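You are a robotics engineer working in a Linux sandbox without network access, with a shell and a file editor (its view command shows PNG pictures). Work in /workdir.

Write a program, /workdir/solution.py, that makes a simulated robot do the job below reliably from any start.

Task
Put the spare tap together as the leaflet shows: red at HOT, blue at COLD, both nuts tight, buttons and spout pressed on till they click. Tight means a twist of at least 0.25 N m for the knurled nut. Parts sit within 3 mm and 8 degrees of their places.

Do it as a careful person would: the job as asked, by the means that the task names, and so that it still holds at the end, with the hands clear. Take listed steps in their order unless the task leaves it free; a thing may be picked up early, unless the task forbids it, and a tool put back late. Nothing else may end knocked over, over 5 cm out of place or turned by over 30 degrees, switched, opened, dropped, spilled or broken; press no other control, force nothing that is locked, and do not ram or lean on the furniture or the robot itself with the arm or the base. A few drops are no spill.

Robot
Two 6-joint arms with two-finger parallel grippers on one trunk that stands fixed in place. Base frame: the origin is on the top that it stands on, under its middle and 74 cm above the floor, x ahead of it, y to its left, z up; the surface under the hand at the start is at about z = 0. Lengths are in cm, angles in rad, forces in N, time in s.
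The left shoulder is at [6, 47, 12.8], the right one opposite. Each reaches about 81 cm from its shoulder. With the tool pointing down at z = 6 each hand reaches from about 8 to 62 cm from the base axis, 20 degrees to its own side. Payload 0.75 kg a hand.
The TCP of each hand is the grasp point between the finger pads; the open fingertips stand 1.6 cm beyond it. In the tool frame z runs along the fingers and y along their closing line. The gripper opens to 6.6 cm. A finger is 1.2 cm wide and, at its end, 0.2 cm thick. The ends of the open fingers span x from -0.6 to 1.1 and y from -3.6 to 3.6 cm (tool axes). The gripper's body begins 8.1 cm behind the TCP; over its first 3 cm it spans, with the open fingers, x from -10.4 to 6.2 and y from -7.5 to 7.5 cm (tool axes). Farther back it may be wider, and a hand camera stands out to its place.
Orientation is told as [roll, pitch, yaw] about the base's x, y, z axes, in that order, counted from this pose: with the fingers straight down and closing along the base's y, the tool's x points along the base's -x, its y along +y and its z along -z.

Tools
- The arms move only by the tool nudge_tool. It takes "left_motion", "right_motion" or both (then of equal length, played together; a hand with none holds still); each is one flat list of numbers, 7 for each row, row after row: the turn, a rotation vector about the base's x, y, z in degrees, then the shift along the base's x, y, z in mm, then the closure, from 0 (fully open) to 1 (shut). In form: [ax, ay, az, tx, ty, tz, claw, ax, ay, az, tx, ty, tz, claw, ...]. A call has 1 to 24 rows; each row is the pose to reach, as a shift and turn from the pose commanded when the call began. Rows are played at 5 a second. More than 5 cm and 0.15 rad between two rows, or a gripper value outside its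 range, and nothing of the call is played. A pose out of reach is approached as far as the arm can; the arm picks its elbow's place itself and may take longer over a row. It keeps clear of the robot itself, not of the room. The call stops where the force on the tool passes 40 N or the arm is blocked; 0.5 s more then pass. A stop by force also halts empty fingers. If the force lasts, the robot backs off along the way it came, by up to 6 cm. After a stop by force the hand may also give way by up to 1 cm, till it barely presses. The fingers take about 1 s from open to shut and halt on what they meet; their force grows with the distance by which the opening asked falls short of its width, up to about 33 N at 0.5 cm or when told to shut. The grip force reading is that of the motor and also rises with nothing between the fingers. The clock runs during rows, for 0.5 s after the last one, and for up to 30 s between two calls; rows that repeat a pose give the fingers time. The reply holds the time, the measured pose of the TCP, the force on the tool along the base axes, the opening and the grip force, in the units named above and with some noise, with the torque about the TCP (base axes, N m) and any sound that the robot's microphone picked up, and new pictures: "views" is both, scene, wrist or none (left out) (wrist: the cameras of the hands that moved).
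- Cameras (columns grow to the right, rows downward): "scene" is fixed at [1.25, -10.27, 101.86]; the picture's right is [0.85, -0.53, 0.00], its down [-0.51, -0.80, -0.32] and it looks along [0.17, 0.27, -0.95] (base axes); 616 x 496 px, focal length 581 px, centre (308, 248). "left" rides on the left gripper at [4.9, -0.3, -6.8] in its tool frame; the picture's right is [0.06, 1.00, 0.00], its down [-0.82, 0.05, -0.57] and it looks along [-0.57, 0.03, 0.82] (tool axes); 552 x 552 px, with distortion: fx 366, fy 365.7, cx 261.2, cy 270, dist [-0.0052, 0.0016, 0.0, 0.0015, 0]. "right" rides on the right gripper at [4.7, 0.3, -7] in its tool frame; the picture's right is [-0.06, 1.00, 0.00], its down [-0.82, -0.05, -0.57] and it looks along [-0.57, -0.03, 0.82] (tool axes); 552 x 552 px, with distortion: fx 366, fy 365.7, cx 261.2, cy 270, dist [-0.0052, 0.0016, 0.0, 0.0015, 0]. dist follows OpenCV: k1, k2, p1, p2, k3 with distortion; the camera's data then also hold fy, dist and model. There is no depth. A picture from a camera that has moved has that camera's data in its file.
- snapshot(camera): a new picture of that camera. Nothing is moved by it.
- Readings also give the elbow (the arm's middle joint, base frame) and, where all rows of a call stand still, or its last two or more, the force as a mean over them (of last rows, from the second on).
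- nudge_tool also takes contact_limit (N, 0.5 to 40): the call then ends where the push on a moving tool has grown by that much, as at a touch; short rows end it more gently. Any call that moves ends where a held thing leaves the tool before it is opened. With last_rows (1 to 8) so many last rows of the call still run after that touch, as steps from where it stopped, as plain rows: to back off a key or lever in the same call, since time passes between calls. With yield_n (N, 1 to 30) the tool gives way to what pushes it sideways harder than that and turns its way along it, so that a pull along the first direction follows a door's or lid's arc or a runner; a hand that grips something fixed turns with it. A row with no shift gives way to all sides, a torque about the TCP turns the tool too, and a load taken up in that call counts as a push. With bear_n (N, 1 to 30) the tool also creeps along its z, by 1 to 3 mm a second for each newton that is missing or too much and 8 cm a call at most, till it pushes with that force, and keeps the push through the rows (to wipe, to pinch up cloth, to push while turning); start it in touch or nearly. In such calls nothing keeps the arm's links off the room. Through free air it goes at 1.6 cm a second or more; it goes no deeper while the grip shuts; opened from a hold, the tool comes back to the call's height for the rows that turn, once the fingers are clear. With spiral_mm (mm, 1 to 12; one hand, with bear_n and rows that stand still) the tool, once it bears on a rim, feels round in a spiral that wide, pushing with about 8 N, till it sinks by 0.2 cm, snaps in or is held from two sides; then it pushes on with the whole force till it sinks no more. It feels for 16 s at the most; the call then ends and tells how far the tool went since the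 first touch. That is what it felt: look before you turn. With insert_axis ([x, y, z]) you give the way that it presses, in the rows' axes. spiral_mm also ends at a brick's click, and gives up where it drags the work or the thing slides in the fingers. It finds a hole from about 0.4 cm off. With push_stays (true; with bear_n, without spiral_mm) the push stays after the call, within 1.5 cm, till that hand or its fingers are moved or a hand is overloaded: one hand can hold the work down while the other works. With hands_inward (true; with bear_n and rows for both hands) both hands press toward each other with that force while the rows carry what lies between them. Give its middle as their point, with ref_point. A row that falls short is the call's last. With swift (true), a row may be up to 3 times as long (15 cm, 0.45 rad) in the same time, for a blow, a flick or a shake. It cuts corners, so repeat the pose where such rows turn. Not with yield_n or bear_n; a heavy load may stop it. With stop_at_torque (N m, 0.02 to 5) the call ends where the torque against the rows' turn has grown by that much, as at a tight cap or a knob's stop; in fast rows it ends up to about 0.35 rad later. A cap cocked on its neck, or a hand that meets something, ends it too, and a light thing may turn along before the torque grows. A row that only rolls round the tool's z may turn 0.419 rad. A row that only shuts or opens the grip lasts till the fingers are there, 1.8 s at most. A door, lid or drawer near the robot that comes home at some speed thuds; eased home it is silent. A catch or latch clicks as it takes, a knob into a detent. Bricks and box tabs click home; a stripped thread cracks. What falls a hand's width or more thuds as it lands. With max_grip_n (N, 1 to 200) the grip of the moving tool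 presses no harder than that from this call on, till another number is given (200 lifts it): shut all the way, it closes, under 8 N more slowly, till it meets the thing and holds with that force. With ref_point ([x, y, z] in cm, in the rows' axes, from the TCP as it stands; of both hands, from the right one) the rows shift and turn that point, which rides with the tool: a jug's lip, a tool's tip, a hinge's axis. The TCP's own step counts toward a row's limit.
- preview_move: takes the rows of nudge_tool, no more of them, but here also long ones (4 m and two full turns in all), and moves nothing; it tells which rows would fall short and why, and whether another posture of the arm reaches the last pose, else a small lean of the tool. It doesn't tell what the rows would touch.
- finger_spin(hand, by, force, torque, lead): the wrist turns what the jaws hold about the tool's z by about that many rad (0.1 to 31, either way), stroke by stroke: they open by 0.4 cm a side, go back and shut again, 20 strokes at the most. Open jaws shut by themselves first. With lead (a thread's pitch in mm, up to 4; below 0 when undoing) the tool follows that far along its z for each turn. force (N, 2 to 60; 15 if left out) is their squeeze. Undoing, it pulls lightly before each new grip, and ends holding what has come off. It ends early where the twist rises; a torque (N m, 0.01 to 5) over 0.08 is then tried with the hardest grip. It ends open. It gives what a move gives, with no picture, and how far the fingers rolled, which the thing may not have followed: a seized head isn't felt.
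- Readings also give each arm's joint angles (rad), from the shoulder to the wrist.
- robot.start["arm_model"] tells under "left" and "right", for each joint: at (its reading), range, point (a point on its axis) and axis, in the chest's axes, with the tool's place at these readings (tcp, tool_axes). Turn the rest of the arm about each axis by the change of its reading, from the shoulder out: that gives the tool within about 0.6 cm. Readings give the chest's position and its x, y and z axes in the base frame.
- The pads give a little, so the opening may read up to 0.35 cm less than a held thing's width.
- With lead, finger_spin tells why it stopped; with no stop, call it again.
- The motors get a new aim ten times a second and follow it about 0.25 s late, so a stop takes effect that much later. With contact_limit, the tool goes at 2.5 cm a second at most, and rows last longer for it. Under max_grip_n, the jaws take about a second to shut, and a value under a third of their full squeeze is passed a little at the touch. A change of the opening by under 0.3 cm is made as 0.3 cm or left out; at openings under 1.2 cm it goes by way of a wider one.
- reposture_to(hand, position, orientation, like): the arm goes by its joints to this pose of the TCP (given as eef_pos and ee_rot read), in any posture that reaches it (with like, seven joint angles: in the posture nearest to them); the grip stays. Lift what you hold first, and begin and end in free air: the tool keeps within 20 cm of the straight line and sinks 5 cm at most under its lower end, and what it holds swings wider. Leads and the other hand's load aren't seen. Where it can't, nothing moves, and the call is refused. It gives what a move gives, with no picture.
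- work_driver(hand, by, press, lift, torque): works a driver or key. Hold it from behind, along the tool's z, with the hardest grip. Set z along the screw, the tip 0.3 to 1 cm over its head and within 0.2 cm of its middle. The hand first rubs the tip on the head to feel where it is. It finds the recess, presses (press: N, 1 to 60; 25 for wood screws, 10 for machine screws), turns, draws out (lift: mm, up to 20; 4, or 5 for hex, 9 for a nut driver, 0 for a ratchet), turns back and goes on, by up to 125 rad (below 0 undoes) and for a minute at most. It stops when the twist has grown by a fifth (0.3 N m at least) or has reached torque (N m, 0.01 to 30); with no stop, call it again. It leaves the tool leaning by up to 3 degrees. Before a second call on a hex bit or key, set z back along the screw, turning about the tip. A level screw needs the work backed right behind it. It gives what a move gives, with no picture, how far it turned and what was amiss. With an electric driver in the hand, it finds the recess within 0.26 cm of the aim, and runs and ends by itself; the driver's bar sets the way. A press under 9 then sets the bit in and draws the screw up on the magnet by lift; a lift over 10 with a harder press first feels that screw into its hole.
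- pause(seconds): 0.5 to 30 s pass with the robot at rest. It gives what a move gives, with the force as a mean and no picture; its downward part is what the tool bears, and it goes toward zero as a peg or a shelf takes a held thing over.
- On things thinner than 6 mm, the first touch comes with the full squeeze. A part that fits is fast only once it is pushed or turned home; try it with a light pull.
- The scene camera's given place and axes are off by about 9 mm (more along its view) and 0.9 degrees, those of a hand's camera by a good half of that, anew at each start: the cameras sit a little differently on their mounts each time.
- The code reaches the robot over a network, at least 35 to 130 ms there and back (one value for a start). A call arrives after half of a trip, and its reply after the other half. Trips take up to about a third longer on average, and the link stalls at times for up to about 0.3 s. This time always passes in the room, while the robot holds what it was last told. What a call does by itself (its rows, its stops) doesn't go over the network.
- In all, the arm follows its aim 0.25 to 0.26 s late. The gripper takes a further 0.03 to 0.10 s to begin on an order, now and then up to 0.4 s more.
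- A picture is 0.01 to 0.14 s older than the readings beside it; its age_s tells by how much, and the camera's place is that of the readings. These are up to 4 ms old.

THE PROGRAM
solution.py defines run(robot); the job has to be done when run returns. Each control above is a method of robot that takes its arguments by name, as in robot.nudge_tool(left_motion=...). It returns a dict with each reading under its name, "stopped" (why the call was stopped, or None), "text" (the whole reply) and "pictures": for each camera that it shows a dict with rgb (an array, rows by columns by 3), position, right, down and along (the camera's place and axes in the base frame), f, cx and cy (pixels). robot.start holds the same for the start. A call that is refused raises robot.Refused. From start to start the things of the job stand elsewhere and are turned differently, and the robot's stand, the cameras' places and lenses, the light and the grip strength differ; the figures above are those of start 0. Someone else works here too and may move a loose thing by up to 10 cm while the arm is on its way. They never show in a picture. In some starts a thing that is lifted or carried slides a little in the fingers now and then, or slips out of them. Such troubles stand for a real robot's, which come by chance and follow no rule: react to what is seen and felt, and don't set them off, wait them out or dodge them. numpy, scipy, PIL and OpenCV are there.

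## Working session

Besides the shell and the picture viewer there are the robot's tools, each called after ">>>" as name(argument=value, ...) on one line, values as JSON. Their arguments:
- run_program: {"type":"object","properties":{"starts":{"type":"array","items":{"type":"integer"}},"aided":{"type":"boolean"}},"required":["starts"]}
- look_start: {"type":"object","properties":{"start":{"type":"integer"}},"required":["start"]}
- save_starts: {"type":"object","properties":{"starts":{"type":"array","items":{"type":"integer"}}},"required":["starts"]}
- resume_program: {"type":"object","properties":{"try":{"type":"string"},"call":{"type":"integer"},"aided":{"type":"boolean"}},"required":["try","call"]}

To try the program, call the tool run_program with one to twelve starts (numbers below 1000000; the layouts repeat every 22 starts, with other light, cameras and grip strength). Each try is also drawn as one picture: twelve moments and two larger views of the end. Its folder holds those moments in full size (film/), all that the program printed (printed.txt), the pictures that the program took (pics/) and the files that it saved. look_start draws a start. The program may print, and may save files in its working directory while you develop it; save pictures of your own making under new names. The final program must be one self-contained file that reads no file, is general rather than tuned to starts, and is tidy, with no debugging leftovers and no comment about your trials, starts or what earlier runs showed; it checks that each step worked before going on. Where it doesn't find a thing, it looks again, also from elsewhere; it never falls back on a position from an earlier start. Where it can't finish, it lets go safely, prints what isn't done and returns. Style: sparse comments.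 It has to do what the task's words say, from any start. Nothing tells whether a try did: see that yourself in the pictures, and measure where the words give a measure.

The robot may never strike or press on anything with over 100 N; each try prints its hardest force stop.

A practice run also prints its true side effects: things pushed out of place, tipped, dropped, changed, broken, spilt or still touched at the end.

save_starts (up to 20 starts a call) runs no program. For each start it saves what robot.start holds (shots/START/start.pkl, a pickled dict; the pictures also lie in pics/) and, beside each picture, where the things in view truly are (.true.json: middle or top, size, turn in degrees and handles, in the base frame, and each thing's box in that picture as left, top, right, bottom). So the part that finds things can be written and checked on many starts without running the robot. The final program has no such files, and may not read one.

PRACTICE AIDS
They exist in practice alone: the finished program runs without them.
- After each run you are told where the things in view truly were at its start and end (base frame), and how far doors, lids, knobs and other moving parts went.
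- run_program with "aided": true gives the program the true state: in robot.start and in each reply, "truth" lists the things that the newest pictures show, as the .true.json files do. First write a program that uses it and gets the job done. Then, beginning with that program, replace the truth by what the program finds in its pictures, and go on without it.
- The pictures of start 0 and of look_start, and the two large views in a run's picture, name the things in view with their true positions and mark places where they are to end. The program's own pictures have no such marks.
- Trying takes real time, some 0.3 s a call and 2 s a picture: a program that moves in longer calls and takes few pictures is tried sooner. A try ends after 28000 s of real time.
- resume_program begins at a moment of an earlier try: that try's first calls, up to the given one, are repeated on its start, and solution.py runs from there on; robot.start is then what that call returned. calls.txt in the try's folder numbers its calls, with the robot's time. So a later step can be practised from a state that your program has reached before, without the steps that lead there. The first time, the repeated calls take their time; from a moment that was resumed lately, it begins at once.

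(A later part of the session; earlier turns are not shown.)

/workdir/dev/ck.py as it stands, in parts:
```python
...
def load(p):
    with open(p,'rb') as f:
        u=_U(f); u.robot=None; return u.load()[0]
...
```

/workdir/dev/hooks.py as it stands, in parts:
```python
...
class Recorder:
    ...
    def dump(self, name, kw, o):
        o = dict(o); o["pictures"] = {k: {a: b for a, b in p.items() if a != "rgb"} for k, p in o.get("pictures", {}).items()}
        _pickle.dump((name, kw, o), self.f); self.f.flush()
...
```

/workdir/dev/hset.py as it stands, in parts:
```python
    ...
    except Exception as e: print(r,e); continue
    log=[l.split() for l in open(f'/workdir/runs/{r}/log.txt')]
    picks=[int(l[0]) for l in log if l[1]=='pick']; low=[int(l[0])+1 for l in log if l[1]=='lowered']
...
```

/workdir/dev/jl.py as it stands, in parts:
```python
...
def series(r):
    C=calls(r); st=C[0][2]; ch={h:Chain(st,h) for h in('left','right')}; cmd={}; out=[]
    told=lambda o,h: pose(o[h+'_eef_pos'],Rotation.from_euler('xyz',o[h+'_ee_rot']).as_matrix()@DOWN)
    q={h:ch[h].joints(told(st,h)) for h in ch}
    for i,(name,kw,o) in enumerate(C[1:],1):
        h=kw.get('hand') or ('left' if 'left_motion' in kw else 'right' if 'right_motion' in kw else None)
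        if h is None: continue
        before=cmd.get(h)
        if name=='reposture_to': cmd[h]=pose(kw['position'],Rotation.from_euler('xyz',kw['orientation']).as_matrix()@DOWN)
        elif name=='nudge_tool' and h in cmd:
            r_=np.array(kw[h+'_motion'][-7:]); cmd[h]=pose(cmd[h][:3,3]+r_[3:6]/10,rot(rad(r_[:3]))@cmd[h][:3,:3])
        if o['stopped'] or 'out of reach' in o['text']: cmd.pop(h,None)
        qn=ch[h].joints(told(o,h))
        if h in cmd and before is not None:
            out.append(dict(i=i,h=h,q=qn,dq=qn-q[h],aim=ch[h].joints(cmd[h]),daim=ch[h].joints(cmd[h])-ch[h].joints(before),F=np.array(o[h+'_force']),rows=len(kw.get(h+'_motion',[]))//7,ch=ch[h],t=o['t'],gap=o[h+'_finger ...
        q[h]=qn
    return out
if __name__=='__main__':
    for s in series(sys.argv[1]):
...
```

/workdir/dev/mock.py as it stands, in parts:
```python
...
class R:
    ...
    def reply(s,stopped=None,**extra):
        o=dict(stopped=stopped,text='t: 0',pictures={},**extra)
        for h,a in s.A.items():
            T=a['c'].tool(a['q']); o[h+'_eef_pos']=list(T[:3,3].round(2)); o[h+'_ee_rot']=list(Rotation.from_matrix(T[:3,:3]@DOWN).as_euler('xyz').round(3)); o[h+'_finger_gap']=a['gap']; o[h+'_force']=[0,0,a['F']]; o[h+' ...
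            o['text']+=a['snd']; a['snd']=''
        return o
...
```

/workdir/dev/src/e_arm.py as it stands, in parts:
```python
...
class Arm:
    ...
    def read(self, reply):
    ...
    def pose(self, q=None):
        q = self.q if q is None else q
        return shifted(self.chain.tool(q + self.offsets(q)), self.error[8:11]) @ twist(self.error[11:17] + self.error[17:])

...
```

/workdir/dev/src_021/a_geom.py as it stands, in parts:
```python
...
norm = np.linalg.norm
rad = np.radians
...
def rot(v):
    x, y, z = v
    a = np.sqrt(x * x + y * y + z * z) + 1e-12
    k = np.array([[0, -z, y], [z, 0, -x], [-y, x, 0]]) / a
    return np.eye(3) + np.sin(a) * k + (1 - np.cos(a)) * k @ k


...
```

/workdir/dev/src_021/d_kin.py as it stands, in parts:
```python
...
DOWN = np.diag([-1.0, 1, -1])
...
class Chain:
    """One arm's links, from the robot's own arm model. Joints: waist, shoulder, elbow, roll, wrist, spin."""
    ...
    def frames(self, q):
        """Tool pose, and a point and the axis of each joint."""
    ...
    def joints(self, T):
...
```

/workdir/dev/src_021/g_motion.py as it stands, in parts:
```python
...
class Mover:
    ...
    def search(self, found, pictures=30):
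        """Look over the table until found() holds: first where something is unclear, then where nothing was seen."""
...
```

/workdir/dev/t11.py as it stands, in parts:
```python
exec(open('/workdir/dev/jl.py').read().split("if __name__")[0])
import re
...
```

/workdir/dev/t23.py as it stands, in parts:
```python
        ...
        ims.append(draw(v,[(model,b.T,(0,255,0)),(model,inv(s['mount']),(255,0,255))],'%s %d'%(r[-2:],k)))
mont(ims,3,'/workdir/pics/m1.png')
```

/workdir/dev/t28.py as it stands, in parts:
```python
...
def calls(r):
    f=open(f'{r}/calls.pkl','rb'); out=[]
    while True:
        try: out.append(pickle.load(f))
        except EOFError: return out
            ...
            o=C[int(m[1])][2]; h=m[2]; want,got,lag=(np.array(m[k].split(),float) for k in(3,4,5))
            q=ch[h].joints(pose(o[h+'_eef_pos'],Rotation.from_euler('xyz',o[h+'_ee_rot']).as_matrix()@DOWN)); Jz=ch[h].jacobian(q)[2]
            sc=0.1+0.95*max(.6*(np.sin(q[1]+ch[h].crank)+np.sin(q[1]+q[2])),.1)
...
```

```bash
cd /workdir; cat dev/t28.py; cat > dev/t32.py <<'E'
import sys; sys.argv=['x']
exec(open('/workdir/dev/jl.py').read().split("if __name__")[0])
import re
rows=[]
for r in sorted(glob.glob('/workdir/runs/02[0-2]_*')):
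    r=os.path.basename(r); C=calls(r)
    log=open(f'/workdir/runs/{r}/log.txt').read()
    m=re.search(r'(\d+) CHECKPOINT 11',log)
    first=int(m.group(1)) if m else 10**9
    st=C[0][2]; ch={h:Chain(st,h) for h in('left','right')}; cmd={}
    told=lambda o,h: pose(o[h+'_eef_pos'],Rotation.from_euler('xyz',o[h+'_ee_rot']).as_matrix()@DOWN)
    q={h:ch[h].joints(told(st,h)) for h in ch}; pose_={h:told(st,h) for h in ch}
    for i,(name,kw,o) in enumerate(C[1:],1):
        h=kw.get('hand') or ('left' if 'left_motion' in kw else 'right' if 'right_motion' in kw else None)
        if h is None: continue
        before=cmd.get(h)
        if name=='reposture_to': cmd[h]=pose(kw['position'],Rotation.from_euler('xyz',kw['orientation']).as_matrix()@DOWN)
        elif name=='nudge_tool' and h in cmd:
            r_=np.array(kw[h+'_motion'][-7:]); cmd[h]=pose(cmd[h][:3,3]+r_[3:6]/10,rot(rad(r_[:3]))@cmd[h][:3,:3])
        stop=o['stopped'] or 'out of reach' in o['text']
        if stop: cmd[h]=told(o,h)
        qn=ch[h].joints(told(o,h))
        if h in cmd and before is not None and not stop:
            aim=ch[h].joints(cmd[h]); da=aim-ch[h].joints(before); T,P,A=ch[h].frames(qn)
            sp=3.9<o[h+'_finger_gap']<4.45 and o[h+'_finger_force']>20 and i>first
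            rr=lambda p: norm((p-P[0])[:2])
            if da[1]<-0.03: rows.append((sp,qn[1]-aim[1],qn[1]-q[h][1],rr(P[2]),rr(P[3]),rr(T[:3,3]),i,r,da[1]))
        q[h]=qn
pickle.dump(rows,open('/workdir/dev/up.pkl','wb'))
import matplotlib; matplotlib.use('Agg'); import matplotlib.pyplot as plt
fig,ax=plt.subplots(1,2,figsize=(14,6))
for k,sp in enumerate((False,True)):
    R=np.array([x[1:6] for x in rows if x[0]==sp])
    ax[k].scatter(0.5*R[:,3]+0.5*R[:,4],R[:,0]*1e3,c=R[:,1]<-0.01,s=8,cmap='coolwarm'); ax[k].grid(); ax[k].set_title('spout' if sp else 'free')
plt.savefig('/workdir/pics/m1.png',dpi=70)
E
python dev/t32.py
```

```text
exec(open('/workdir/dev/ck.py').read())
import re
def calls(r):
    f=open(f'{r}/calls.pkl','rb'); out=[]
    while True:
        try: out.append(pickle.load(f))
        except EOFError: return out
rows=[]
for run in sorted(glob.glob('/workdir/runs/02[01]_start*'))+sorted(glob.glob('/workdir/runs/019_start*')):
    C=calls(run); ch={h:Chain(C[0][2],h) for h in('left','right')}; held=None; low=False
    for l in open(run+'/log.txt'):
        m=re.match(r' (\d+) pick (\D+?) (left|right) ',l)
        if m: held=m[2]
        if re.match(r' \d+ (plan|placed|TROUBLE|CHECKPOINT)',l): held=None
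        m=re.match(r'~ (\d+) (\w+) adjust .*want \[(.*?)\] got \[(.*?)\] lag \[(.*?)\]',l)
        if m and int(m[1])<len(C):
            o=C[int(m[1])][2]; h=m[2]; want,got,lag=(np.array(m[k].split(),float) for k in(3,4,5))
            q=ch[h].joints(pose(o[h+'_eef_pos'],Rotation.from_euler('xyz',o[h+'_ee_rot']).as_matrix()@DOWN)); Jz=ch[h].jacobian(q)[2]
            sc=0.1+0.95*max(.6*(np.sin(q[1]+ch[h].crank)+np.sin(q[1]+q[2])),.1)
            for j in range(6):
                if want[j]*got[j]>0 and abs(got[j])>1.5:
                    rows.append((held or '-',j,want[j]>0,lag[j]-1e3*Arm.LAG[int(want[j]>0),j]*(sc if j==1 else 1),Jz[j]))
for j in (1,2,3,4):
  for name in ('-','nut','cover','handle','flange','red cartridge','spout'):
    s=''
    for up in (0,1):
        a=np.array([(r[3],r[4]) for r in rows if r[0]==name and r[1]==j and r[2]==up])
        if len(a)>2: s+='  way%+d n %3d res %5.1f sd %4.1f Jz %5.1f slope %.2f'%(2*up-1,len(a),np.median(a[:,0]),a[:,0].std(),np.median(a[:,1]),-(a[:,0]@a[:,1])/(a[:,1]@a[:,1]))
    print(j,'%-14s'%name,s)Traceback (most recent call last):
  File "/workdir/dev/t32.py", line 30, in <module>
    import matplotlib; matplotlib.use('Agg'); import matplotlib.pyplot as plt
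    ^^^^^^^^^^^^^^^^^
ModuleNotFoundError: No module named 'matplotlib'
```

```bash
cd /workdir; python - <<'E'
import pickle,numpy as np
rows=pickle.load(open('dev/up.pkl','rb'))
for sp in (False,True):
    print('spout' if sp else 'free')
    R=np.array([x[1:6] for x in rows if x[0]==sp])
    x=0.5*(R[:,3]+R[:,4])
    for lo in range(20,75,3):
        k=(x>=lo)&(x<lo+3)
        if k.any():
            mv=k&(R[:,1]<-0.005)
            print(lo,k.sum(),mv.sum(),'lag pct',np.percentile(R[mv,0]*1e3,[10,50,90,100]).round() if mv.any() else None,' unmoved lag',np.sort(R[k&~mv,0]*1e3).round()[-5:])
for x in sorted([x for x in rows if x[0] and x[1]>0.085],key=lambda x:x[4]+x[5]): print(np.round(x[1:6],3),x[6:8],round(x[8],2))
E
```

```text
free
20 110 109 lag pct [17. 21. 27. 33.]  unmoved lag [31.]
23 76 75 lag pct [20. 25. 31. 33.]  unmoved lag [33.]
26 136 134 lag pct [22. 27. 33. 43.]  unmoved lag [28. 30.]
29 156 150 lag pct [25. 31. 36. 42.]  unmoved lag [30. 30. 36. 36. 39.]
32 163 159 lag pct [28. 33. 38. 44.]  unmoved lag [18. 32. 37. 38.]
35 228 223 lag pct [29. 34. 39. 44.]  unmoved lag [35. 35. 37. 40. 41.]
38 191 183 lag pct [30. 36. 43. 52.]  unmoved lag [38. 39. 39. 41. 43.]
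41 425 369 lag pct [31. 39. 45. 54.]  unmoved lag [47. 47. 48. 49. 52.]
44 258 225 lag pct [36. 42. 48. 56.]  unmoved lag [48. 50. 50. 52. 57.]
47 207 177 lag pct [34. 44. 51. 58.]  unmoved lag [52. 54. 54. 54. 55.]
50 406 313 lag pct [36. 46. 53. 74.]  unmoved lag [55. 56. 57. 59. 63.]
53 205 171 lag pct [37. 49. 58. 70.]  unmoved lag [58. 59. 60. 63. 66.]
56 283 232 lag pct [42. 52. 61. 82.]  unmoved lag [60. 63. 66. 68. 91.]
59 28 23 lag pct [49. 57. 70. 82.]  unmoved lag [57. 59. 67. 68. 69.]
62 2 2 lag pct [53. 53. 54. 54.]  unmoved lag []
spout
20 8 8 lag pct [22. 25. 29. 31.]  unmoved lag []
23 8 8 lag pct [25. 29. 35. 36.]  unmoved lag []
26 9 9 lag pct [32. 35. 38. 42.]  unmoved lag []
29 26 26 lag pct [35. 39. 43. 45.]  unmoved lag []
32 16 16 lag pct [40. 43. 47. 49.]  unmoved lag []
35 10 10 lag pct [13. 42. 49. 50.]  unmoved lag []
38 6 6 lag pct [44. 48. 51. 52.]  unmoved lag []
41 12 11 lag pct [13. 51. 56. 57.]  unmoved lag [49.]
44 17 7 lag pct [49. 53. 63. 64.]  unmoved lag [46. 48. 50. 51. 56.]
47 12 7 lag pct [37. 54. 65. 67.]  unmoved lag [24. 51. 51. 52. 56.]
50 35 17 lag pct [42. 63. 65. 67.]  unmoved lag [62. 62. 63. 63. 64.]
53 17 11 lag pct [55. 64. 71. 74.]  unmoved lag [27. 28. 59. 63. 68.]
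56 7 6 lag pct [59. 75. 83. 87.]  unmoved lag [108.]
59 12 4 lag pct [ 75.  93. 127. 137.]  unmoved lag [ 76.  77.  96. 108. 146.]
62 3 1 lag pct [119. 119. 119. 119.]  unmoved lag [113. 129.]
[ 1.0800e-01 -3.0000e-03  2.8280e+01  5.8253e+01  5.6572e+01] (799, '021_start75') -0.08
[ 8.7000e-02 -5.2000e-02  2.7396e+01  5.6356e+01  5.9821e+01] (680, '022_start88') -0.14
[ 1.3700e-01 -5.2000e-02  2.6876e+01  5.5927e+01  6.2478e+01] (863, '021_start75') -0.21
[ 1.4600e-01 -3.0000e-03  2.7551e+01  5.5390e+01  6.4165e+01] (792, '022_start75') -0.15
[ 9.6000e-02 -4.0000e-03  2.7600e+01  5.7273e+01  6.4145e+01] (787, '022_start75') -0.08
[1.0800e-01 5.0000e-03 2.5349e+01 5.5313e+01 6.7091e+01] (743, '022_start75') -0.1
[ 1.0200e-01 -7.0000e-03  2.8207e+01  5.7192e+01  6.5547e+01] (673, '022_start88') -0.11
[ 1.2900e-01 -3.0000e-03  2.8396e+01  5.8139e+01  6.7389e+01] (670, '022_start88') -0.13
[ 1.1900e-01 -6.0000e-03  2.8326e+01  5.7768e+01  6.8994e+01] (667, '022_start88') -0.12
[ 1.1300e-01 -2.0000e-03  2.8536e+01  5.8410e+01  7.0233e+01] (664, '022_start88') -0.08
```

```bash
cd /workdir; python - <<'E'
import pickle,numpy as np
rows=pickle.load(open('dev/up.pkl','rb'))
R=[(0.86*x[3]+0.78*x[4]+0.76*x[5],x) for x in rows if x[0]]
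for t,x in sorted(R,key=lambda r:r[0]):
    if t>96 and (x[2]<-0.004 or x[1]>0.07): print('%.1f lag %.0f dq %.0f  re %.0f rw %.0f rt %.0f'%(t,x[1]*1e3,x[2]*1e3,*x[3:6]),x[6:8])
print()
R=[(0.86*x[3]+0.78*x[4]+0.3*x[5],x) for x in rows if not x[0] and x[1]>0.066]
for t,x in sorted(R,key=lambda r:r[0]): print('%.1f lag %.0f dq %.0f  re %.0f rw %.0f rt %.0f'%(t,x[1]*1e3,x[2]*1e3,*x[3:6]),x[6:8])
E
```

```text
97.0 lag 65 dq -12  re 23 rw 52 rt 48 (712, '020_start67')
97.3 lag 64 dq -38  re 22 rw 51 rt 51 (715, '022_start75')
97.6 lag 62 dq -13  re 18 rw 46 rt 60 (635, '022_start94')
97.7 lag 69 dq -108  re 18 rw 47 rt 60 (631, '022_start94')
98.9 lag 63 dq -25  re 23 rw 51 rt 52 (740, '020_start67')
99.4 lag 59 dq -47  re 23 rw 50 rt 54 (787, '022_start89')
99.6 lag 65 dq -208  re 21 rw 50 rt 56 (686, '022_start88')
100.1 lag 55 dq -91  re 20 rw 50 rt 58 (790, '022_start89')
100.9 lag 60 dq -115  re 20 rw 49 rt 60 (677, '022_start85')
101.6 lag 64 dq -130  re 20 rw 49 rt 60 (667, '022_start81')
102.8 lag 71 dq -10  re 20 rw 49 rt 62 (640, '021_start85')
102.9 lag 66 dq -23  re 23 rw 52 rt 55 (860, '021_start83')
103.1 lag 68 dq -15  re 24 rw 52 rt 55 (844, '021_start83')
106.3 lag 64 dq -15  re 25 rw 55 rt 55 (685, '022_start88')
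109.1 lag 55 dq -36  re 23 rw 52 rt 64 (856, '021_start83')
109.2 lag 55 dq -78  re 28 rw 57 rt 54 (728, '020_start53')
109.4 lag 63 dq -13  re 26 rw 55 rt 58 (632, '021_start79')
109.5 lag 74 dq -7  re 27 rw 57 rt 55 (670, '022_start75')
110.7 lag 78 dq -30  re 28 rw 57 rt 56 (802, '021_start75')
111.4 lag 73 dq -8  re 27 rw 57 rt 58 (683, '022_start88')
111.7 lag 72 dq -32  re 24 rw 51 rt 67 (852, '021_start83')
111.9 lag 76 dq 0  re 24 rw 54 rt 66 (875, '021_start75')
112.0 lag 76 dq -44  re 28 rw 57 rt 57 (667, '022_start75')
112.8 lag 108 dq -3  re 28 rw 58 rt 57 (799, '021_start75')
113.0 lag 87 dq -52  re 27 rw 56 rt 60 (680, '022_start88')
113.6 lag 84 dq -11  re 25 rw 55 rt 65 (746, '022_start75')
114.2 lag 137 dq -52  re 27 rw 56 rt 62 (863, '021_start75')
115.7 lag 146 dq -3  re 28 rw 55 rt 64 (792, '022_start75')
115.7 lag 77 dq -5  re 26 rw 56 rt 66 (779, '020_start53')
115.9 lag 108 dq 5  re 25 rw 55 rt 67 (743, '022_start75')
116.9 lag 74 dq 1  re 26 rw 56 rt 67 (783, '022_start75')
117.2 lag 96 dq -4  re 28 rw 57 rt 64 (787, '022_start75')
118.7 lag 102 dq -7  re 28 rw 57 rt 66 (673, '022_start88')
121.0 lag 129 dq -3  re 28 rw 58 rt 67 (670, '022_start88')
121.9 lag 119 dq -6  re 28 rw 58 rt 69 (667, '022_start88')
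123.5 lag 113 dq -2  re 29 rw 58 rt 70 (664, '022_start88')

72.1 lag 74 dq -59  re 21 rw 50 rt 50 (909, '021_start75')
75.5 lag 72 dq -19  re 22 rw 52 rt 53 (287, '020_start72')
79.7 lag 67 dq -69  re 24 rw 53 rt 59 (549, '022_start95')
80.1 lag 70 dq -40  re 25 rw 54 rt 54 (706, '022_start85')
81.3 lag 69 dq -37  re 25 rw 54 rt 59 (501, '020_start71')
81.8 lag 67 dq -169  re 24 rw 54 rt 62 (509, '022_start81')
82.0 lag 67 dq -15  re 26 rw 55 rt 56 (137, '020_start74')
82.2 lag 69 dq -30  re 25 rw 55 rt 61 (518, '022_start85')
82.8 lag 67 dq 0  re 24 rw 54 rt 64 (599, '020_start70')
82.8 lag 66 dq -12  re 25 rw 55 rt 60 (548, '022_start95')
83.0 lag 68 dq -3  re 25 rw 55 rt 62 (429, '022_start85')
84.1 lag 72 dq -233  re 27 rw 56 rt 59 (297, '020_start68')
84.2 lag 82 dq -146  re 26 rw 56 rt 61 (525, '022_start95')
84.3 lag 70 dq -16  re 26 rw 55 rt 64 (503, '020_start70')
86.2 lag 91 dq 7  re 28 rw 57 rt 61 (421, '022_start95')
87.2 lag 68 dq -62  re 28 rw 58 rt 57 (790, '021_start75')
87.5 lag 77 dq -31  re 28 rw 58 rt 58 (531, '021_start83')
87.8 lag 69 dq -31  re 29 rw 59 rt 58 (158, '021_start78')
88.1 lag 69 dq -3  re 28 rw 58 rt 61 (91, '020_start75')
88.3 lag 70 dq -20  re 28 rw 58 rt 63 (62, '020_start75')
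89.2 lag 68 dq -3  re 29 rw 59 rt 63 (576, '021_start85')
89.7 lag 79 dq -45  re 29 rw 59 rt 64 (593, '020_start72')
89.9 lag 82 dq -52  re 29 rw 59 rt 64 (587, '022_start94')
```

```bash
cd /workdir; cat dev/t30.py dev/ck.py dev/ed.py dev/mk.sh; cp -r dev/src dev/src_022
```

```text
exec(open('/workdir/dev/ck.py').read())
import time
M.note=lambda *a,**k: print(*a) if k.get('level',1)==1 else None
seen=set()
for r in sorted(glob.glob('/workdir/runs/02[01]_start*'))+sorted(glob.glob('/workdir/runs/019_start*')):
    r=os.path.basename(r); lay=int(r.split('start')[1])%22
    if lay in seen or lay%2!=int(sys.argv[1]): continue
    for p in cks(r)[::-1]:
        with open(p,'rb') as f:
            u=_U(f); u.robot=None; job,tag,_=u.load()
        if tag==11: break
    else: continue
    sp=job.loose(SPOUT)
    if not sp: continue
    seen.add(lay); print('==',r,lay); th=sp[0]
    for _ in range(4):
        t=time.time(); pl=Planner(job,th).plan(job.home_of(SPOUT,0)); print('   %.1f s'%(time.time()-t))
        if not pl or pl[3]: break
        th.local=pl[2]
import sys,os,runpy,types,pickle,glob
os.makedirs('/tmp/ckw',exist_ok=True); os.chdir('/tmp/ckw')
M=types.ModuleType('solution'); sys.modules['solution']=M; exec(open('/workdir/solution.py').read(),M.__dict__); globals().update({k:v for k,v in M.__dict__.items() if not k.startswith('__')})
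def load(p):
    with open(p,'rb') as f:
        u=_U(f); u.robot=None; return u.load()[0]
def cks(r): return sorted(glob.glob(f'/workdir/runs/{r}/ck/*.pkl'),key=lambda p:int(os.path.basename(p)[:-4]))
import json
def states(r):
    f=open(f'/workdir/runs/{r}/states.pkl','rb'); out=[]
    while True:
        try: out.append(pickle.load(f))
        except EOFError: break
    pics=[p for p in sorted(glob.glob(f'/workdir/runs/{r}/pics/*.png'),key=lambda p:int(os.path.basename(p).split('_')[0])) if not os.path.basename(p).startswith('000')]
    for s,p in zip(out[::-1],pics[::-1]): s['pic']=p; assert s['hand'] in p
    return {s['call']:s for s in out}
KIND={k.name:k for k in _kinds()}
def view_of(s):
    p=json.load(open(s['pic'][:-3]+'json')); p['rgb']=cv2.imread(s['pic'])[...,::-1]; v=View(p,s['balance'])
    v.blocked=v.mask(finger_model(s['gap']),inv(s['mount']),3).astype(np.float32); return v
def draw(v,items,text=''):
    im=np.ascontiguousarray((255*(np.clip(v.rgb[...,::-1],0,255)/255.)**.7).astype('uint8'))
    for m,T,c in items:
        for p in Outline(v,m,T,(),1).uv: cv2.circle(im,(int(round(p[0])),int(round(p[1]))),1,c,-1)
    im=im[::-1,::-1].copy(); cv2.putText(im,text,(4,18),0,.6,(0,255,255),2); return im
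sys.path.insert(0,'/workdir/dev'); from mont import mont
def sub(f,a,b,n=1):
    p='/workdir/dev/src/'+f; s=open(p).read(); assert s.count(a)>=1,(f,a); assert n!=1 or s.count(a)==1,(f,a,s.count(a)); open(p,'w').write(s.replace(a,b))
def between(f,a,b,new):
    p='/workdir/dev/src/'+f; s=open(p).read(); assert s.count(a)==1,(f,a,s.count(a)); i=s.index(a); j=s.index(b,i+1) if b else len(s); open(p,'w').write(s[:i]+new+s[j:])
#!/bin/bash
for l in "$@"; do (timeout 550 python /workdir/dev/mock.py $l 2>&1 | tail -8) & if (( ++i % 2 == 0 )); then wait; fi; done; wait
for l in "$@"; do echo "== $l"; grep -v '^~' /tmp/mock$l/log.txt | grep -E "${PAT:-plan|TROUBLE|GAVE|twists|pressed|remove}" | cut -c1-170; done
```

```bash
cd /workdir; cat dev/src/a_geom.py dev/src/c_view.py
```

```text
"""Assemble the spare tap. Lengths are in cm; poses are 4x4 matrices."""
import copy
import itertools
from contextlib import suppress

import cv2
import numpy as np
from scipy.linalg import block_diag
from scipy.sparse.csgraph import dijkstra
from scipy.spatial.transform import Rotation

norm = np.linalg.norm
rad = np.radians
EX, EY, EZ = np.eye(3)


# ---------------------------------------------------------------- geometry

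def unit(v):
    return v / (norm(v, axis=-1, keepdims=True) + 1e-12)


def rot(v):
    x, y, z = v
    a = np.sqrt(x * x + y * y + z * z) + 1e-12
    k = np.array([[0, -z, y], [z, 0, -x], [-y, x, 0]]) / a
    return np.eye(3) + np.sin(a) * k + (1 - np.cos(a)) * k @ k


def rotvec(R):
    return Rotation.from_matrix(R[:3, :3]).as_rotvec()


def pose(p=(0, 0, 0), R=None):
    T = np.eye(4)
    T[:3, 3] = p
    if R is not None:
        T[:3, :3] = R
    return T


def turn(axis, degrees):
    return pose(R=rot(axis * rad(degrees)))


def inv(T):
    return pose(-T[:3, :3].T @ T[:3, 3], T[:3, :3].T)


def apply(T, p):
    return np.asarray(p) @ T[:3, :3].T + T[:3, 3]


def twist(x):
    return pose(x[:3], rot(x[3:]))


def untwist(T):
    return np.r_[T[:3, 3], rotvec(T)]


def shifted(T, d):
    return pose(T[:3, 3] + d, T[:3, :3])


def blend(A, B, s):
    return pose(A[:3, 3] * (1 - s) + B[:3, 3] * s, rot(rotvec(B[:3, :3] @ A[:3, :3].T) * s) @ A[:3, :3])


def distance(A, B):
    return norm(A[:3, 3] - B[:3, 3])


def angle(A, B):
    return np.degrees(np.arccos(np.clip((np.sum(A[:3, :3] * B[:3, :3]) - 1) / 2, -1, 1)))


def tilt(T):
    return np.degrees(np.arccos(np.clip(T[2, 2], -1, 1)))


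def heading(T):
    return np.degrees(np.arctan2(T[1, 0] - T[0, 1], T[0, 0] + T[1, 1]))


def standing(x, y, yaw=0.0, z=0.0):
    return pose((x, y, z), rot(EZ * rad(yaw)))


def adjoint(T):
    """Maps a small twist in T's own frame to the frame that T is given in."""
    A = np.zeros((6, 6))
    A[:3, :3] = A[3:, 3:] = T[:3, :3]
    A[:3, 3:] = np.cross(T[:3, 3], T[:3, :3].T).T
    return A


def thin_out(points, cell):
    return points[np.unique(np.round(points / cell), axis=0, return_index=True)[1]]


def spread(shift, degrees, T=None):
    """Covariance of a twist with these deviations; with T they are along the base's axes, for a twist of T."""
    cov = np.diag(np.r_[np.broadcast_to(shift, 3), rad(np.broadcast_to(degrees, 3))] ** 2)
    A = np.eye(6) if T is None else adjoint(pose(R=T[:3, :3].T))
    return A @ cov @ A.T


# ------------------------------------------------------------ solid models

TABLE, BRASS, WHITE, RED, BLUE, WOOD, DARK, HOLE = range(8)


def circle(r, z, n=28):
    a = (np.arange(n) + 0.5) * 2 * np.pi / n
    return np.c_[1.004 * r * np.cos(a), 1.004 * r * np.sin(a), np.full(n, z)]


def rect(hx, hy, z, r=0.0):
    steps = (0.0, 45.0, 90.0) if r else (0.0,)
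    return np.array([[sx * (hx - r) + r * np.cos(rad(90 * k + a)), sy * (hy - r) + r * np.sin(rad(90 * k + a)), z]
                     for k, (sx, sy) in enumerate(((1, 1), (-1, 1), (-1, -1), (1, -1))) for a in steps])


class Model:
    """Convex pieces for ray casting and collisions, and points along their edges for fitting."""

    def __init__(self, spacing=0.2):
        self.spacing = spacing
        self.pieces, self.edges, self.holes = [], [], []

    def loft(self, rings, material, at=(0, 0, 0), convex=True, fitted=True, creases=()):
        """Add a solid through these rings of points. The rings named as creases show as lines from near by."""
        V = np.array(rings, float) + at
        nxt = np.roll(V, -1, 1)
        side = unit(np.cross(nxt[1:] - V[:-1], V[1:] - nxt[:-1]) * np.sign(
            np.cross(V[0] - V[0].mean(0), nxt[0] - V[0]).sum(0) @ (V[1].mean(0) - V[0].mean(0))))
        cap = unit(np.cross(V - V.mean(1, keepdims=True), nxt - V).sum(1))
        cap *= np.sign(cap[0] @ (V[1].mean(0) - V[0].mean(0)))
        for a, b in [(0, len(V) - 1)] if convex else [(k, k + 1) for k in range(len(V) - 1)]:
            pts = V[a:b + 1].reshape(-1, 3)
            n = np.vstack([side[a:b].reshape(-1, 3), -cap[a], cap[b]])
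            centre = pts.mean(0)
            self.pieces.append((n, (pts @ n.T).max(0), material, centre, norm(pts - centre, axis=1).max(), pts))
        if fitted:
            faces = np.concatenate([np.broadcast_to(-cap[0], V[:1].shape), side, np.broadcast_to(cap[-1], V[:1].shape)])
            for k in range(len(V)):
                self._edge(V[k], nxt[k], faces[k], faces[k + 1], material, k in creases)
            self._edge(V[:-1], V[1:], np.roll(side, 1, 1), side, material, False)
        return self

    def box(self, lo, hi, material, fitted=True):
        c, h = (np.array(lo) + hi) / 2, (np.array(hi) - lo) / 2
        return self.loft([rect(h[0], h[1], -h[2]), rect(h[0], h[1], h[2])], material, c, fitted=fitted, creases=(1,))

    def hole(self, ring, up=1.0):
        n = np.broadcast_to(EZ * up, ring.shape)
        a, b = ring, np.roll(ring, -1, 0)
        self._edge(a, b, n, unit(np.cross(EZ, b - a)), HOLE, False)
        self.holes.append((ring, EZ * up))
        return self

    def _edge(self, a, b, n1, n2, material, sharp):
        rows = np.concatenate([a, b, n1, n2], -1).reshape(-1, 12)
        self.edges.append(np.c_[rows, np.tile((material, sharp), (len(rows), 1))])

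    def done(self):
        E = np.vstack(self.edges)
        length = norm(E[:, 3:6] - E[:, :3], axis=1)
        count = np.maximum(1, np.round(length / self.spacing)).astype(int)
        self.edge_of = i = np.repeat(np.arange(len(E)), count)
        self.share = np.concatenate([(np.arange(c) + 0.5) / c for c in count])[:, None]
        self.points = E[i, :3] * (1 - self.share) + E[i, 3:6] * self.share
        self.tangent = unit(E[i, 3:6] - E[i, :3])
        self.n1, self.n2, self.material = E[i, 6:9], E[i, 9:12], E[i, 12].astype(int)
        self.length, self.sharp = (length / count)[i], E[i, 13] > 0
        self.corners = np.vstack([p[5] for p in self.pieces])
        self.centre = (self.corners.min(0) + self.corners.max(0)) / 2
        self.radius = norm(self.corners - self.centre, axis=1).max()
        self.probes = np.vstack([0.75 * p[5][::1 + len(p[5]) // 24] + 0.25 * p[3] for p in self.pieces])
        self.skin = thin_out(self.points, 0.6)
        return self

    def cast(self, origin, rays):
        """Distance and material of the first hit of each unit ray."""
        depth, material = np.full(len(rays), np.inf), np.zeros(len(rays), int)
        for n, d, mat, centre, radius, _ in self.pieces:
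            c = centre - origin
            i = np.flatnonzero(c @ c - np.maximum(rays @ c, 0) ** 2 < radius ** 2)
            if len(i):
                slope = rays[i] @ n.T + 1e-12
                t = (d - n @ origin) / slope
                enter = np.where(slope < 0, t, -np.inf).max(1)
                hit = (enter < np.where(slope > 0, t, np.inf).min(1)) & (enter > 0) & (enter < depth[i])
                depth[i[hit]], material[i[hit]] = enter[hit], mat
        return depth, material

    def clearance(self, points, limit=3.0):
        """Roughly the distance of each point from the model, up to the limit."""
        out = np.full(len(points), float(limit))
        for n, d, _, centre, radius, _ in self.pieces:
            i = np.flatnonzero(((points - centre) ** 2).sum(1) < (radius + limit) ** 2)
            if len(i):
                out[i] = np.minimum(out[i], (points[i] @ n.T - d).max(1))
        return out


# ------------------------------------------------------------------ vision

def ramp(x, lo, hi):
    return np.clip((x - lo) / (hi - lo), 0, 1)


def table_colour(rgb, known=None):
    """The table's tint in this picture. It is the bluest of the large surfaces."""
    r, g, b = np.log(cv2.blur(rgb.astype(np.float32), (5, 5))[::4, ::4].reshape(-1, 3) + 6).T
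    tint = np.c_[(r + g) / 2 - b, r - g]
    if known is None:
        return np.median(tint[tint[:, 0] < np.percentile(tint[:, 0], 3) + 0.1], 0)
    plain = norm(tint - known, axis=1) < 0.1
    return (known + np.median(tint[plain], 0)) / 2 if plain.mean() > 0.12 else known


class View:
    """A picture with its lens, and maps of how much each pixel looks like each material."""

    def __init__(self, picture, balance):
        self.f, self.fy = picture["f"], picture.get("fy", picture["f"])
        self.cx, self.cy = picture["cx"], picture["cy"]
        self.dist = np.array(picture.get("dist", np.zeros(5)), float)
        u, _, vt = np.linalg.svd(np.array([picture["right"], picture["down"], picture["along"]], float).T)
        self.told = pose(picture["position"], u @ vt)
        self.rgb = cv2.GaussianBlur(picture["rgb"].astype(np.float32), (0, 0), 0.7)
        self.height, self.width = self.rgb.shape[:2]
        r, g, b = np.moveaxis(np.log(self.rgb + 6), 2, 0)
        self.yellow = (r + g) / 2 - b - balance[0]
        self.red = r - g - balance[1]
        self.light = (r + g + b) / 3
        self.maps = np.dstack([self.yellow, self.red, self.light]).astype(np.float32)
        self.blocked = np.zeros(self.rgb.shape[:2], np.float32)
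        warm = self.red - 0.3 * self.yellow
        self.looks = {
            TABLE: ramp(np.abs(self.yellow), 0.14, 0.08) * ramp(np.abs(self.red), 0.12, 0.07),
            BRASS: ramp(self.yellow, 0.36, 0.54) * ramp(warm, 0.17, 0.12),
            WOOD: ramp(self.yellow, 0.42, 0.52) * ramp(warm, 0.13, 0.18) * ramp(warm, 0.42, 0.3),
            RED: ramp(warm, 0.3, 0.5),
            BLUE: ramp(-self.yellow, 0.1, 0.25),
        }
        plain = self.light[self.looks[TABLE] > 0.5]
        level = np.median(plain) if len(plain) > 2000 else np.median(self.light) - 0.3
        self.looks[WHITE] = (ramp(self.yellow, 0.14, 0.22) * ramp(self.yellow, 0.55, 0.45) * ramp(warm, 0.25, 0.2)
                             * ramp(self.light - level, -0.1, 0.15))

    def _distortion(self, x, y):
        k1, k2, p1, p2, k3 = self.dist
        r2 = np.minimum(x * x + y * y, 3)
        k = r2 * (k1 + r2 * (k2 + r2 * k3))
        return x * k + 2 * p1 * x * y + p2 * (r2 + 2 * x * x), y * k + p1 * (r2 + 2 * y * y) + 2 * p2 * x * y

    def project(self, P):
        z = np.maximum(P[..., 2], 0.5)
        x, y = P[..., 0] / z, P[..., 1] / z
        dx, dy = self._distortion(np.clip(x, -2, 2), np.clip(y, -2, 2))
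        return np.stack([(x + dx) * self.f + self.cx, (y + dy) * self.fy + self.cy], -1)

    def rays(self, uv):
        x, y = (uv[..., 0] - self.cx) / self.f, (uv[..., 1] - self.cy) / self.fy
        dx, dy = self._distortion(x, y)
        return unit(np.stack([x - dx, y - dy, np.ones_like(x)], -1))

    def inside(self, uv, margin=3):
        return (uv > margin).all(-1) & (uv[..., 0] < self.width - 1 - margin) & (uv[..., 1] < self.height - 1 - margin)

    def sample(self, image, uv):
        flat = uv.reshape(len(uv), -1, 2).astype(np.float32)
        out = cv2.remap(image, flat[..., 0], flat[..., 1], cv2.INTER_LINEAR, borderMode=cv2.BORDER_REPLICATE)
        return out.reshape(uv.shape[:-1] + image.shape[2:])

    def outlines(self, model, T):
        """Picture polygons of a model's pieces, the farthest first, then of its holes."""
        shapes = []
        for piece in sorted(model.pieces, key=lambda p: -norm(apply(T, p[3]))):
            P = apply(T, piece[5])
            if P[:, 2].min() < 1 < P[:, 2].max():
                a, b = P[P[:, 2] >= 1][:, None], P[P[:, 2] < 1][None]
                P = np.vstack([a[:, 0], (a + (b - a) * (a[..., 2:] - 1) / (a[..., 2:] - b[..., 2:])).reshape(-1, 3)])
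            if P[:, 2].min() > 0.9:
                shapes.append((cv2.convexHull(self.project(P).astype(np.float32))[:, 0], piece[2]))
        eye = inv(T)[:3, 3]
        return shapes + [(self.project(apply(T, ring)), HOLE) for ring, n in model.holes if (eye - ring[0]) @ n > 0]

    def mask(self, model, T, grow=0):
        out = np.zeros((self.height, self.width), np.uint8)
        for polygon, _ in self.outlines(model, T):
            corners = np.round(polygon * 8).astype(np.int32)
            cv2.fillConvexPoly(out, corners, 1, shift=3)
            if grow:
                cv2.polylines(out, [corners], True, 1, 2 * grow, shift=3)
        return out

    def agreement(self, model, T, others):
        """The share of a model that is in plain sight, and the share of that where the table shows instead."""
        P = apply(T, model.probes)
        uv = self.project(P)
        clear = self.inside(uv) & (P[:, 2] > 1.5) & (self.sample(self.blocked, uv) < 0.01)
        if clear.any():
            clear &= cast(others, unit(P))[0] > model.cast(inv(T)[:3, 3], unit(P) @ T[:3, :3])[0] - 0.1
        return clear.mean(), self.sample(self.looks[TABLE], uv)[clear].sum() / max(clear.sum(), 1)


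class Evidence:
    """Coarse maps of what speaks for or against each material, where the picture is not yet accounted for."""

    def __init__(self, view, unexplained, step):
        self.view, self.step, self.pad = view, step, 40

        def coarse(image):
            small = cv2.resize(image.astype(np.float32), None, fx=1 / step, fy=1 / step, interpolation=cv2.INTER_AREA)
            return cv2.copyMakeBorder(small, *[self.pad] * 4, cv2.BORDER_CONSTANT)

        self.of = {m: coarse(view.looks[m] * unexplained) for m in (BRASS, WHITE, RED, BLUE, WOOD)}
        table, total = coarse(view.looks[TABLE] * (view.blocked < 0.01)), sum(self.of.values())
        self.inner = {m: 1.4 * e - 0.4 * total - 2 * table for m, e in self.of.items()}
        self.inner[HOLE] = 0.3 * table - 0.5 * self.of[BRASS]

    def match(self, model, T, colour, slide):
        """Best gain of a model's silhouette within so many pixels of its place, and its offset there."""
        shapes = [((p + 0.5) / self.step - 0.5 + self.pad, m) for p, m in self.view.outlines(model, T)]
        if not shapes:
            return -np.inf, np.zeros(2)
        r = min(int(slide / self.step) + 1, self.pad - 1)
        points, size = np.vstack([p for p, _ in shapes]), np.array(self.inner[HOLE].shape[::-1])
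        lo = np.clip(np.floor(points.min(0)) - 3, r, size - r - 1).astype(int)
        hi = np.clip(np.ceil(points.max(0)) + 3, lo + 1, size - r).astype(int)
        label = np.zeros((hi - lo)[::-1], np.uint8)
        for polygon, material in shapes:
            inset = polygon - 0.35 * unit(polygon - polygon.mean(0))
            cv2.fillConvexPoly(label, np.round((inset - lo) * 8).astype(np.int32), material, shift=3)
        window = np.s_[lo[1] - r:hi[1] + r, lo[0] - r:hi[0] + r]
        ring = (cv2.dilate(label, np.ones((5, 5))) > 0) & (label == 0)
        layers = [(self.inner[m], label == m) for m in {m for _, m in shapes} if m in self.inner]
        gain = sum(cv2.matchTemplate(e[window], t.astype(np.float32), cv2.TM_CCORR)
                   for e, t in layers + [(-0.6 * self.of[colour], ring)])
        _, best, _, at = cv2.minMaxLoc(gain)
        return best * self.step ** 2, (np.array(at) - r) * self.step


def cast(bodies, rays):
    """First hit of camera rays among (model, pose in the camera) pairs."""
    depth, material = np.full(len(rays), np.inf), np.zeros(len(rays), int)
    for model, T in bodies:
        c = apply(T, model.centre)
        if len(rays) and c @ c - max((rays @ c).max(), 0) ** 2 < model.radius ** 2:
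            d, m = model.cast(inv(T)[:3, 3], rays @ T[:3, :3])
            material = np.where(d < depth, m, material)
            depth = np.minimum(d, depth)
    return depth, material


def contrast(maps, inner, outer):
    """A value that falls from 1 to 0 where the inner material gives way to the outer one."""
    yellow, red, light = np.moveaxis(maps, -1, 0)
    if inner == outer or inner == HOLE:
        return light * (-2.0 if inner == HOLE else 2.0)
    if RED in (inner, outer):
        value, first = ramp(red - 0.3 * np.maximum(yellow - 0.4, 0), *((0.15, 0.8) if BRASS not in (inner, outer) else (0.4, 0.9))), RED
    elif DARK in (inner, outer):
        value, first = -1.2 * light, DARK
    elif BLUE in (inner, outer):
        value, first = ramp(-yellow, *((0.08, 0.45) if TABLE in (inner, outer) else (-0.6, 0.4))), BLUE
    elif TABLE in (inner, outer):
        value, first = -ramp(yellow, 0.08, 0.6 if WHITE not in (inner, outer) else 0.4), TABLE
    elif WHITE in (inner, outer):
        value, first = -ramp(yellow, 0.5, 1.0), WHITE
    else:
        value, first = ramp(red - 0.35 * yellow, 0.0, 0.25), WOOD
    return value if inner == first else -value


def fall(value):
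    return 0.5 * (value[:, :-4] + value[:, 1:-3] - value[:, 3:-1] - value[:, 4:])


class Outline:
    """The visible edge points of a posed model, and what the picture shows across them."""

    def __init__(self, view, model, T, others=(), reach=8, inner_edges=True, lifted=False):
        P = apply(T, model.points)
        eye = inv(T)[:3, 3] - model.points
        f1, f2 = (model.n1 * eye).sum(1), (model.n2 * eye).sum(1)
        hole = model.material == HOLE
        close = lifted and reach < 20 and norm(apply(T, model.centre)) < 16
        rim = (f1 > 0.25 * norm(eye, axis=1)) & ((f2 > 0) | close | (not lifted))
        crease = close & model.sharp & (np.minimum(f1, f2) > 0.15 * norm(eye, axis=1))
        i = np.flatnonzero(np.where(hole, rim, (f1 * f2 < 0) | crease) & (P[:, 2] > 1.5))
        uv = view.project(P[i])
        along = view.project(P[i] + 0.01 * model.tangent[i] @ T[:3, :3].T) - uv
        normal = unit(along[:, ::-1] * [1, -1])
        outward = np.where(hole[i, None], -model.n2[i], model.n1[i] / np.abs(f1[i, None]) + model.n2[i] / np.abs(f2[i, None]))
        normal *= np.sign(((view.project(P[i] + 0.01 * unit(outward) @ T[:3, :3].T) - uv) * normal).sum(1))[:, None]
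        weight = np.minimum(norm(along, axis=1) * 100 * model.length[i] / 6, 1)
        keep = view.inside(uv)
        i, uv, normal, weight = i[keep], uv[keep], normal[keep], weight[keep]
        own = norm(P[i], axis=1)
        bodies = [(model, T), *others]
        rays = unit(P[i]) if len(i) else P[i]
        ahead = np.minimum(cast(bodies[:1], rays)[0], cast(others, rays)[0] + 0.4 * close)
        behind, outer = cast(bodies, view.rays(uv + 2.5 * normal))
        inner = model.material[i]
        keep = (ahead > own - 0.12) & ((behind > own + 0.05) | (inner == HOLE) | ((outer != inner) & (behind > own - 0.3)))
        if lifted:  # anything may show through a hole
            inner, outer = np.where(hole[i], BRASS, inner), np.where(hole[i], BRASS, np.where(crease[i], inner, outer))
            keep |= (hole | crease)[i] & (ahead > own - 0.12)
        if not (inner_edges or close):
            keep &= inner != outer
        self.in_picture = weight[keep].sum()
        if keep.any():
            keep &= view.sample(view.blocked, uv) < 0.01
        self.index, self.uv, self.normal = i[keep], uv[keep], normal[keep]
        self.inner, self.outer = inner[keep], outer[keep]
        self.close, self.main = close, close | (self.inner != self.outer)
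        self.weight = weight[keep] * np.where(self.main, 1, 0.3)
        self.view, self.points, self.reach = view, model.points[self.index], reach
        if len(self.index):
            self._scan()

    def _scan(self):
        steps = np.arange(-self.reach - 2, self.reach + 3)
        at = self.uv[:, None] + steps[:, None] * self.normal[:, None]
        maps, rgb = self.view.sample(self.view.maps, at), self.view.sample(self.view.rgb, at)
        value = np.zeros(at.shape[:2])
        for a, b in set(zip(self.inner, self.outer)):
            k = (self.inner == a) & (self.outer == b)
            value[k] = contrast(maps[k], a, b)
        same = (self.inner == self.outer)[:, None]
        self.score = np.clip(np.where(same, np.abs(fall(value)), fall(value)), 0, 1)
        if self.close:  # brass mirrors what is around it, so any change of shade may be its edge
            shade = np.minimum(norm(fall(maps) * [1.5, 1.5, 3.0], axis=2), 0.6)
            shiny = ((self.inner == BRASS) & ~np.isin(self.outer, (RED, BLUE)))[:, None]
            self.score = np.where(same, shade, np.maximum(self.score, shade * shiny))
        self.score[self.view.sample(self.view.blocked, at[:, 2:-2]) > 0.01] = 0
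        self.slope = norm(rgb[:, 2:] - rgb[:, :-2], axis=2)
        self.steps = steps[2:-2]

    def match(self, expected, sigma):
        """Offset and strength of the likeliest edge near the expected offsets."""
        rows = np.arange(len(expected))
        k = (self.score * (0.02 + np.exp(-0.5 * ((self.steps - expected[:, None]) / sigma) ** 2))).argmax(1)
        strength = self.score[rows, k]
        near = np.clip(k[:, None] + [0, 1, 2], 1, self.slope.shape[1] - 2)
        j = near[rows, self.slope[rows[:, None], near].argmax(1)]
        a, b, c = (self.slope[rows, j + d] for d in (-1, 0, 1))
        peak = (b >= a) & (b >= c)
        fine = np.clip(0.5 * (a - c) / np.minimum(a - 2 * b + c, -1e-6), -0.5, 0.5)
        return np.where(peak, j - 1 + fine, k) - self.reach, ramp(strength, 0.06, 0.4) * np.where(peak, 1, 0.4)

    def offsets(self, T):
        """How far each point has moved along its normal at pose T, and the derivative by a twist."""
        P = apply(T, self.points)
        n = self.normal * self.view.f / P[:, 2:]
        g = np.c_[n, -(n * P[:, :2]).sum(1) / P[:, 2]] @ T[:3, :3]
        return ((self.view.project(P) - self.uv) * self.normal).sum(1), np.c_[g, np.cross(self.points, g)]


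class Fit:
    """A model's pose in a picture; info is what the picture tells about a twist in the model's frame."""

    def __init__(self, T, info=None, pull=None, quality=0.0, amount=0.0, seen=0.0):
        self.T, self.quality, self.amount, self.seen = T, quality, amount, seen
        self.info = np.zeros((6, 6)) if info is None else info
        self.pull = np.zeros(6) if pull is None else pull


def fit(view, model, T, cov, others=(), reaches=(12, 5, 3), start=None, lifted=False):
    """Refine the pose T, known up to the covariance cov, from the model's edges."""
    prior, T0, T = np.linalg.inv(cov), T, T if start is None else start
    for reach in reaches:
        line = Outline(view, model, T, others, reach, reach < 6, lifted)
        if len(line.index) < 6:
            return Fit(T0)
        for sigma in np.geomspace(max(reach * 0.7, 2), max(reach * 0.2, 1.2), 4):
            offset, J = line.offsets(T)
            found, strength = line.match(offset, sigma)
            scale = max(sigma * 0.5, 0.6)
            x, away = np.zeros(6), untwist(inv(T0) @ T)
            for _ in range(3):
                error = found - offset - J @ x
                w = line.weight * strength / (1 + (error / scale) ** 2) ** 1.5 / (1.5 * scale) ** 2
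                H = J.T @ (J * w[:, None])
                x = np.linalg.solve(H + prior, J.T @ (w * (found - offset)) - prior @ away)
            T = T @ twist(x)
    error = found - line.offsets(T)[0]
    good = line.weight * strength * (np.abs(error) < 1.05 + 0.022 * view.f / apply(T, line.points)[:, 2])
    return Fit(T, H, J.T @ (w * error), good[line.main].sum() / (line.weight[line.main].sum() + 1), good.sum(),
               line.weight.sum() / (line.in_picture + 1e-6))
```

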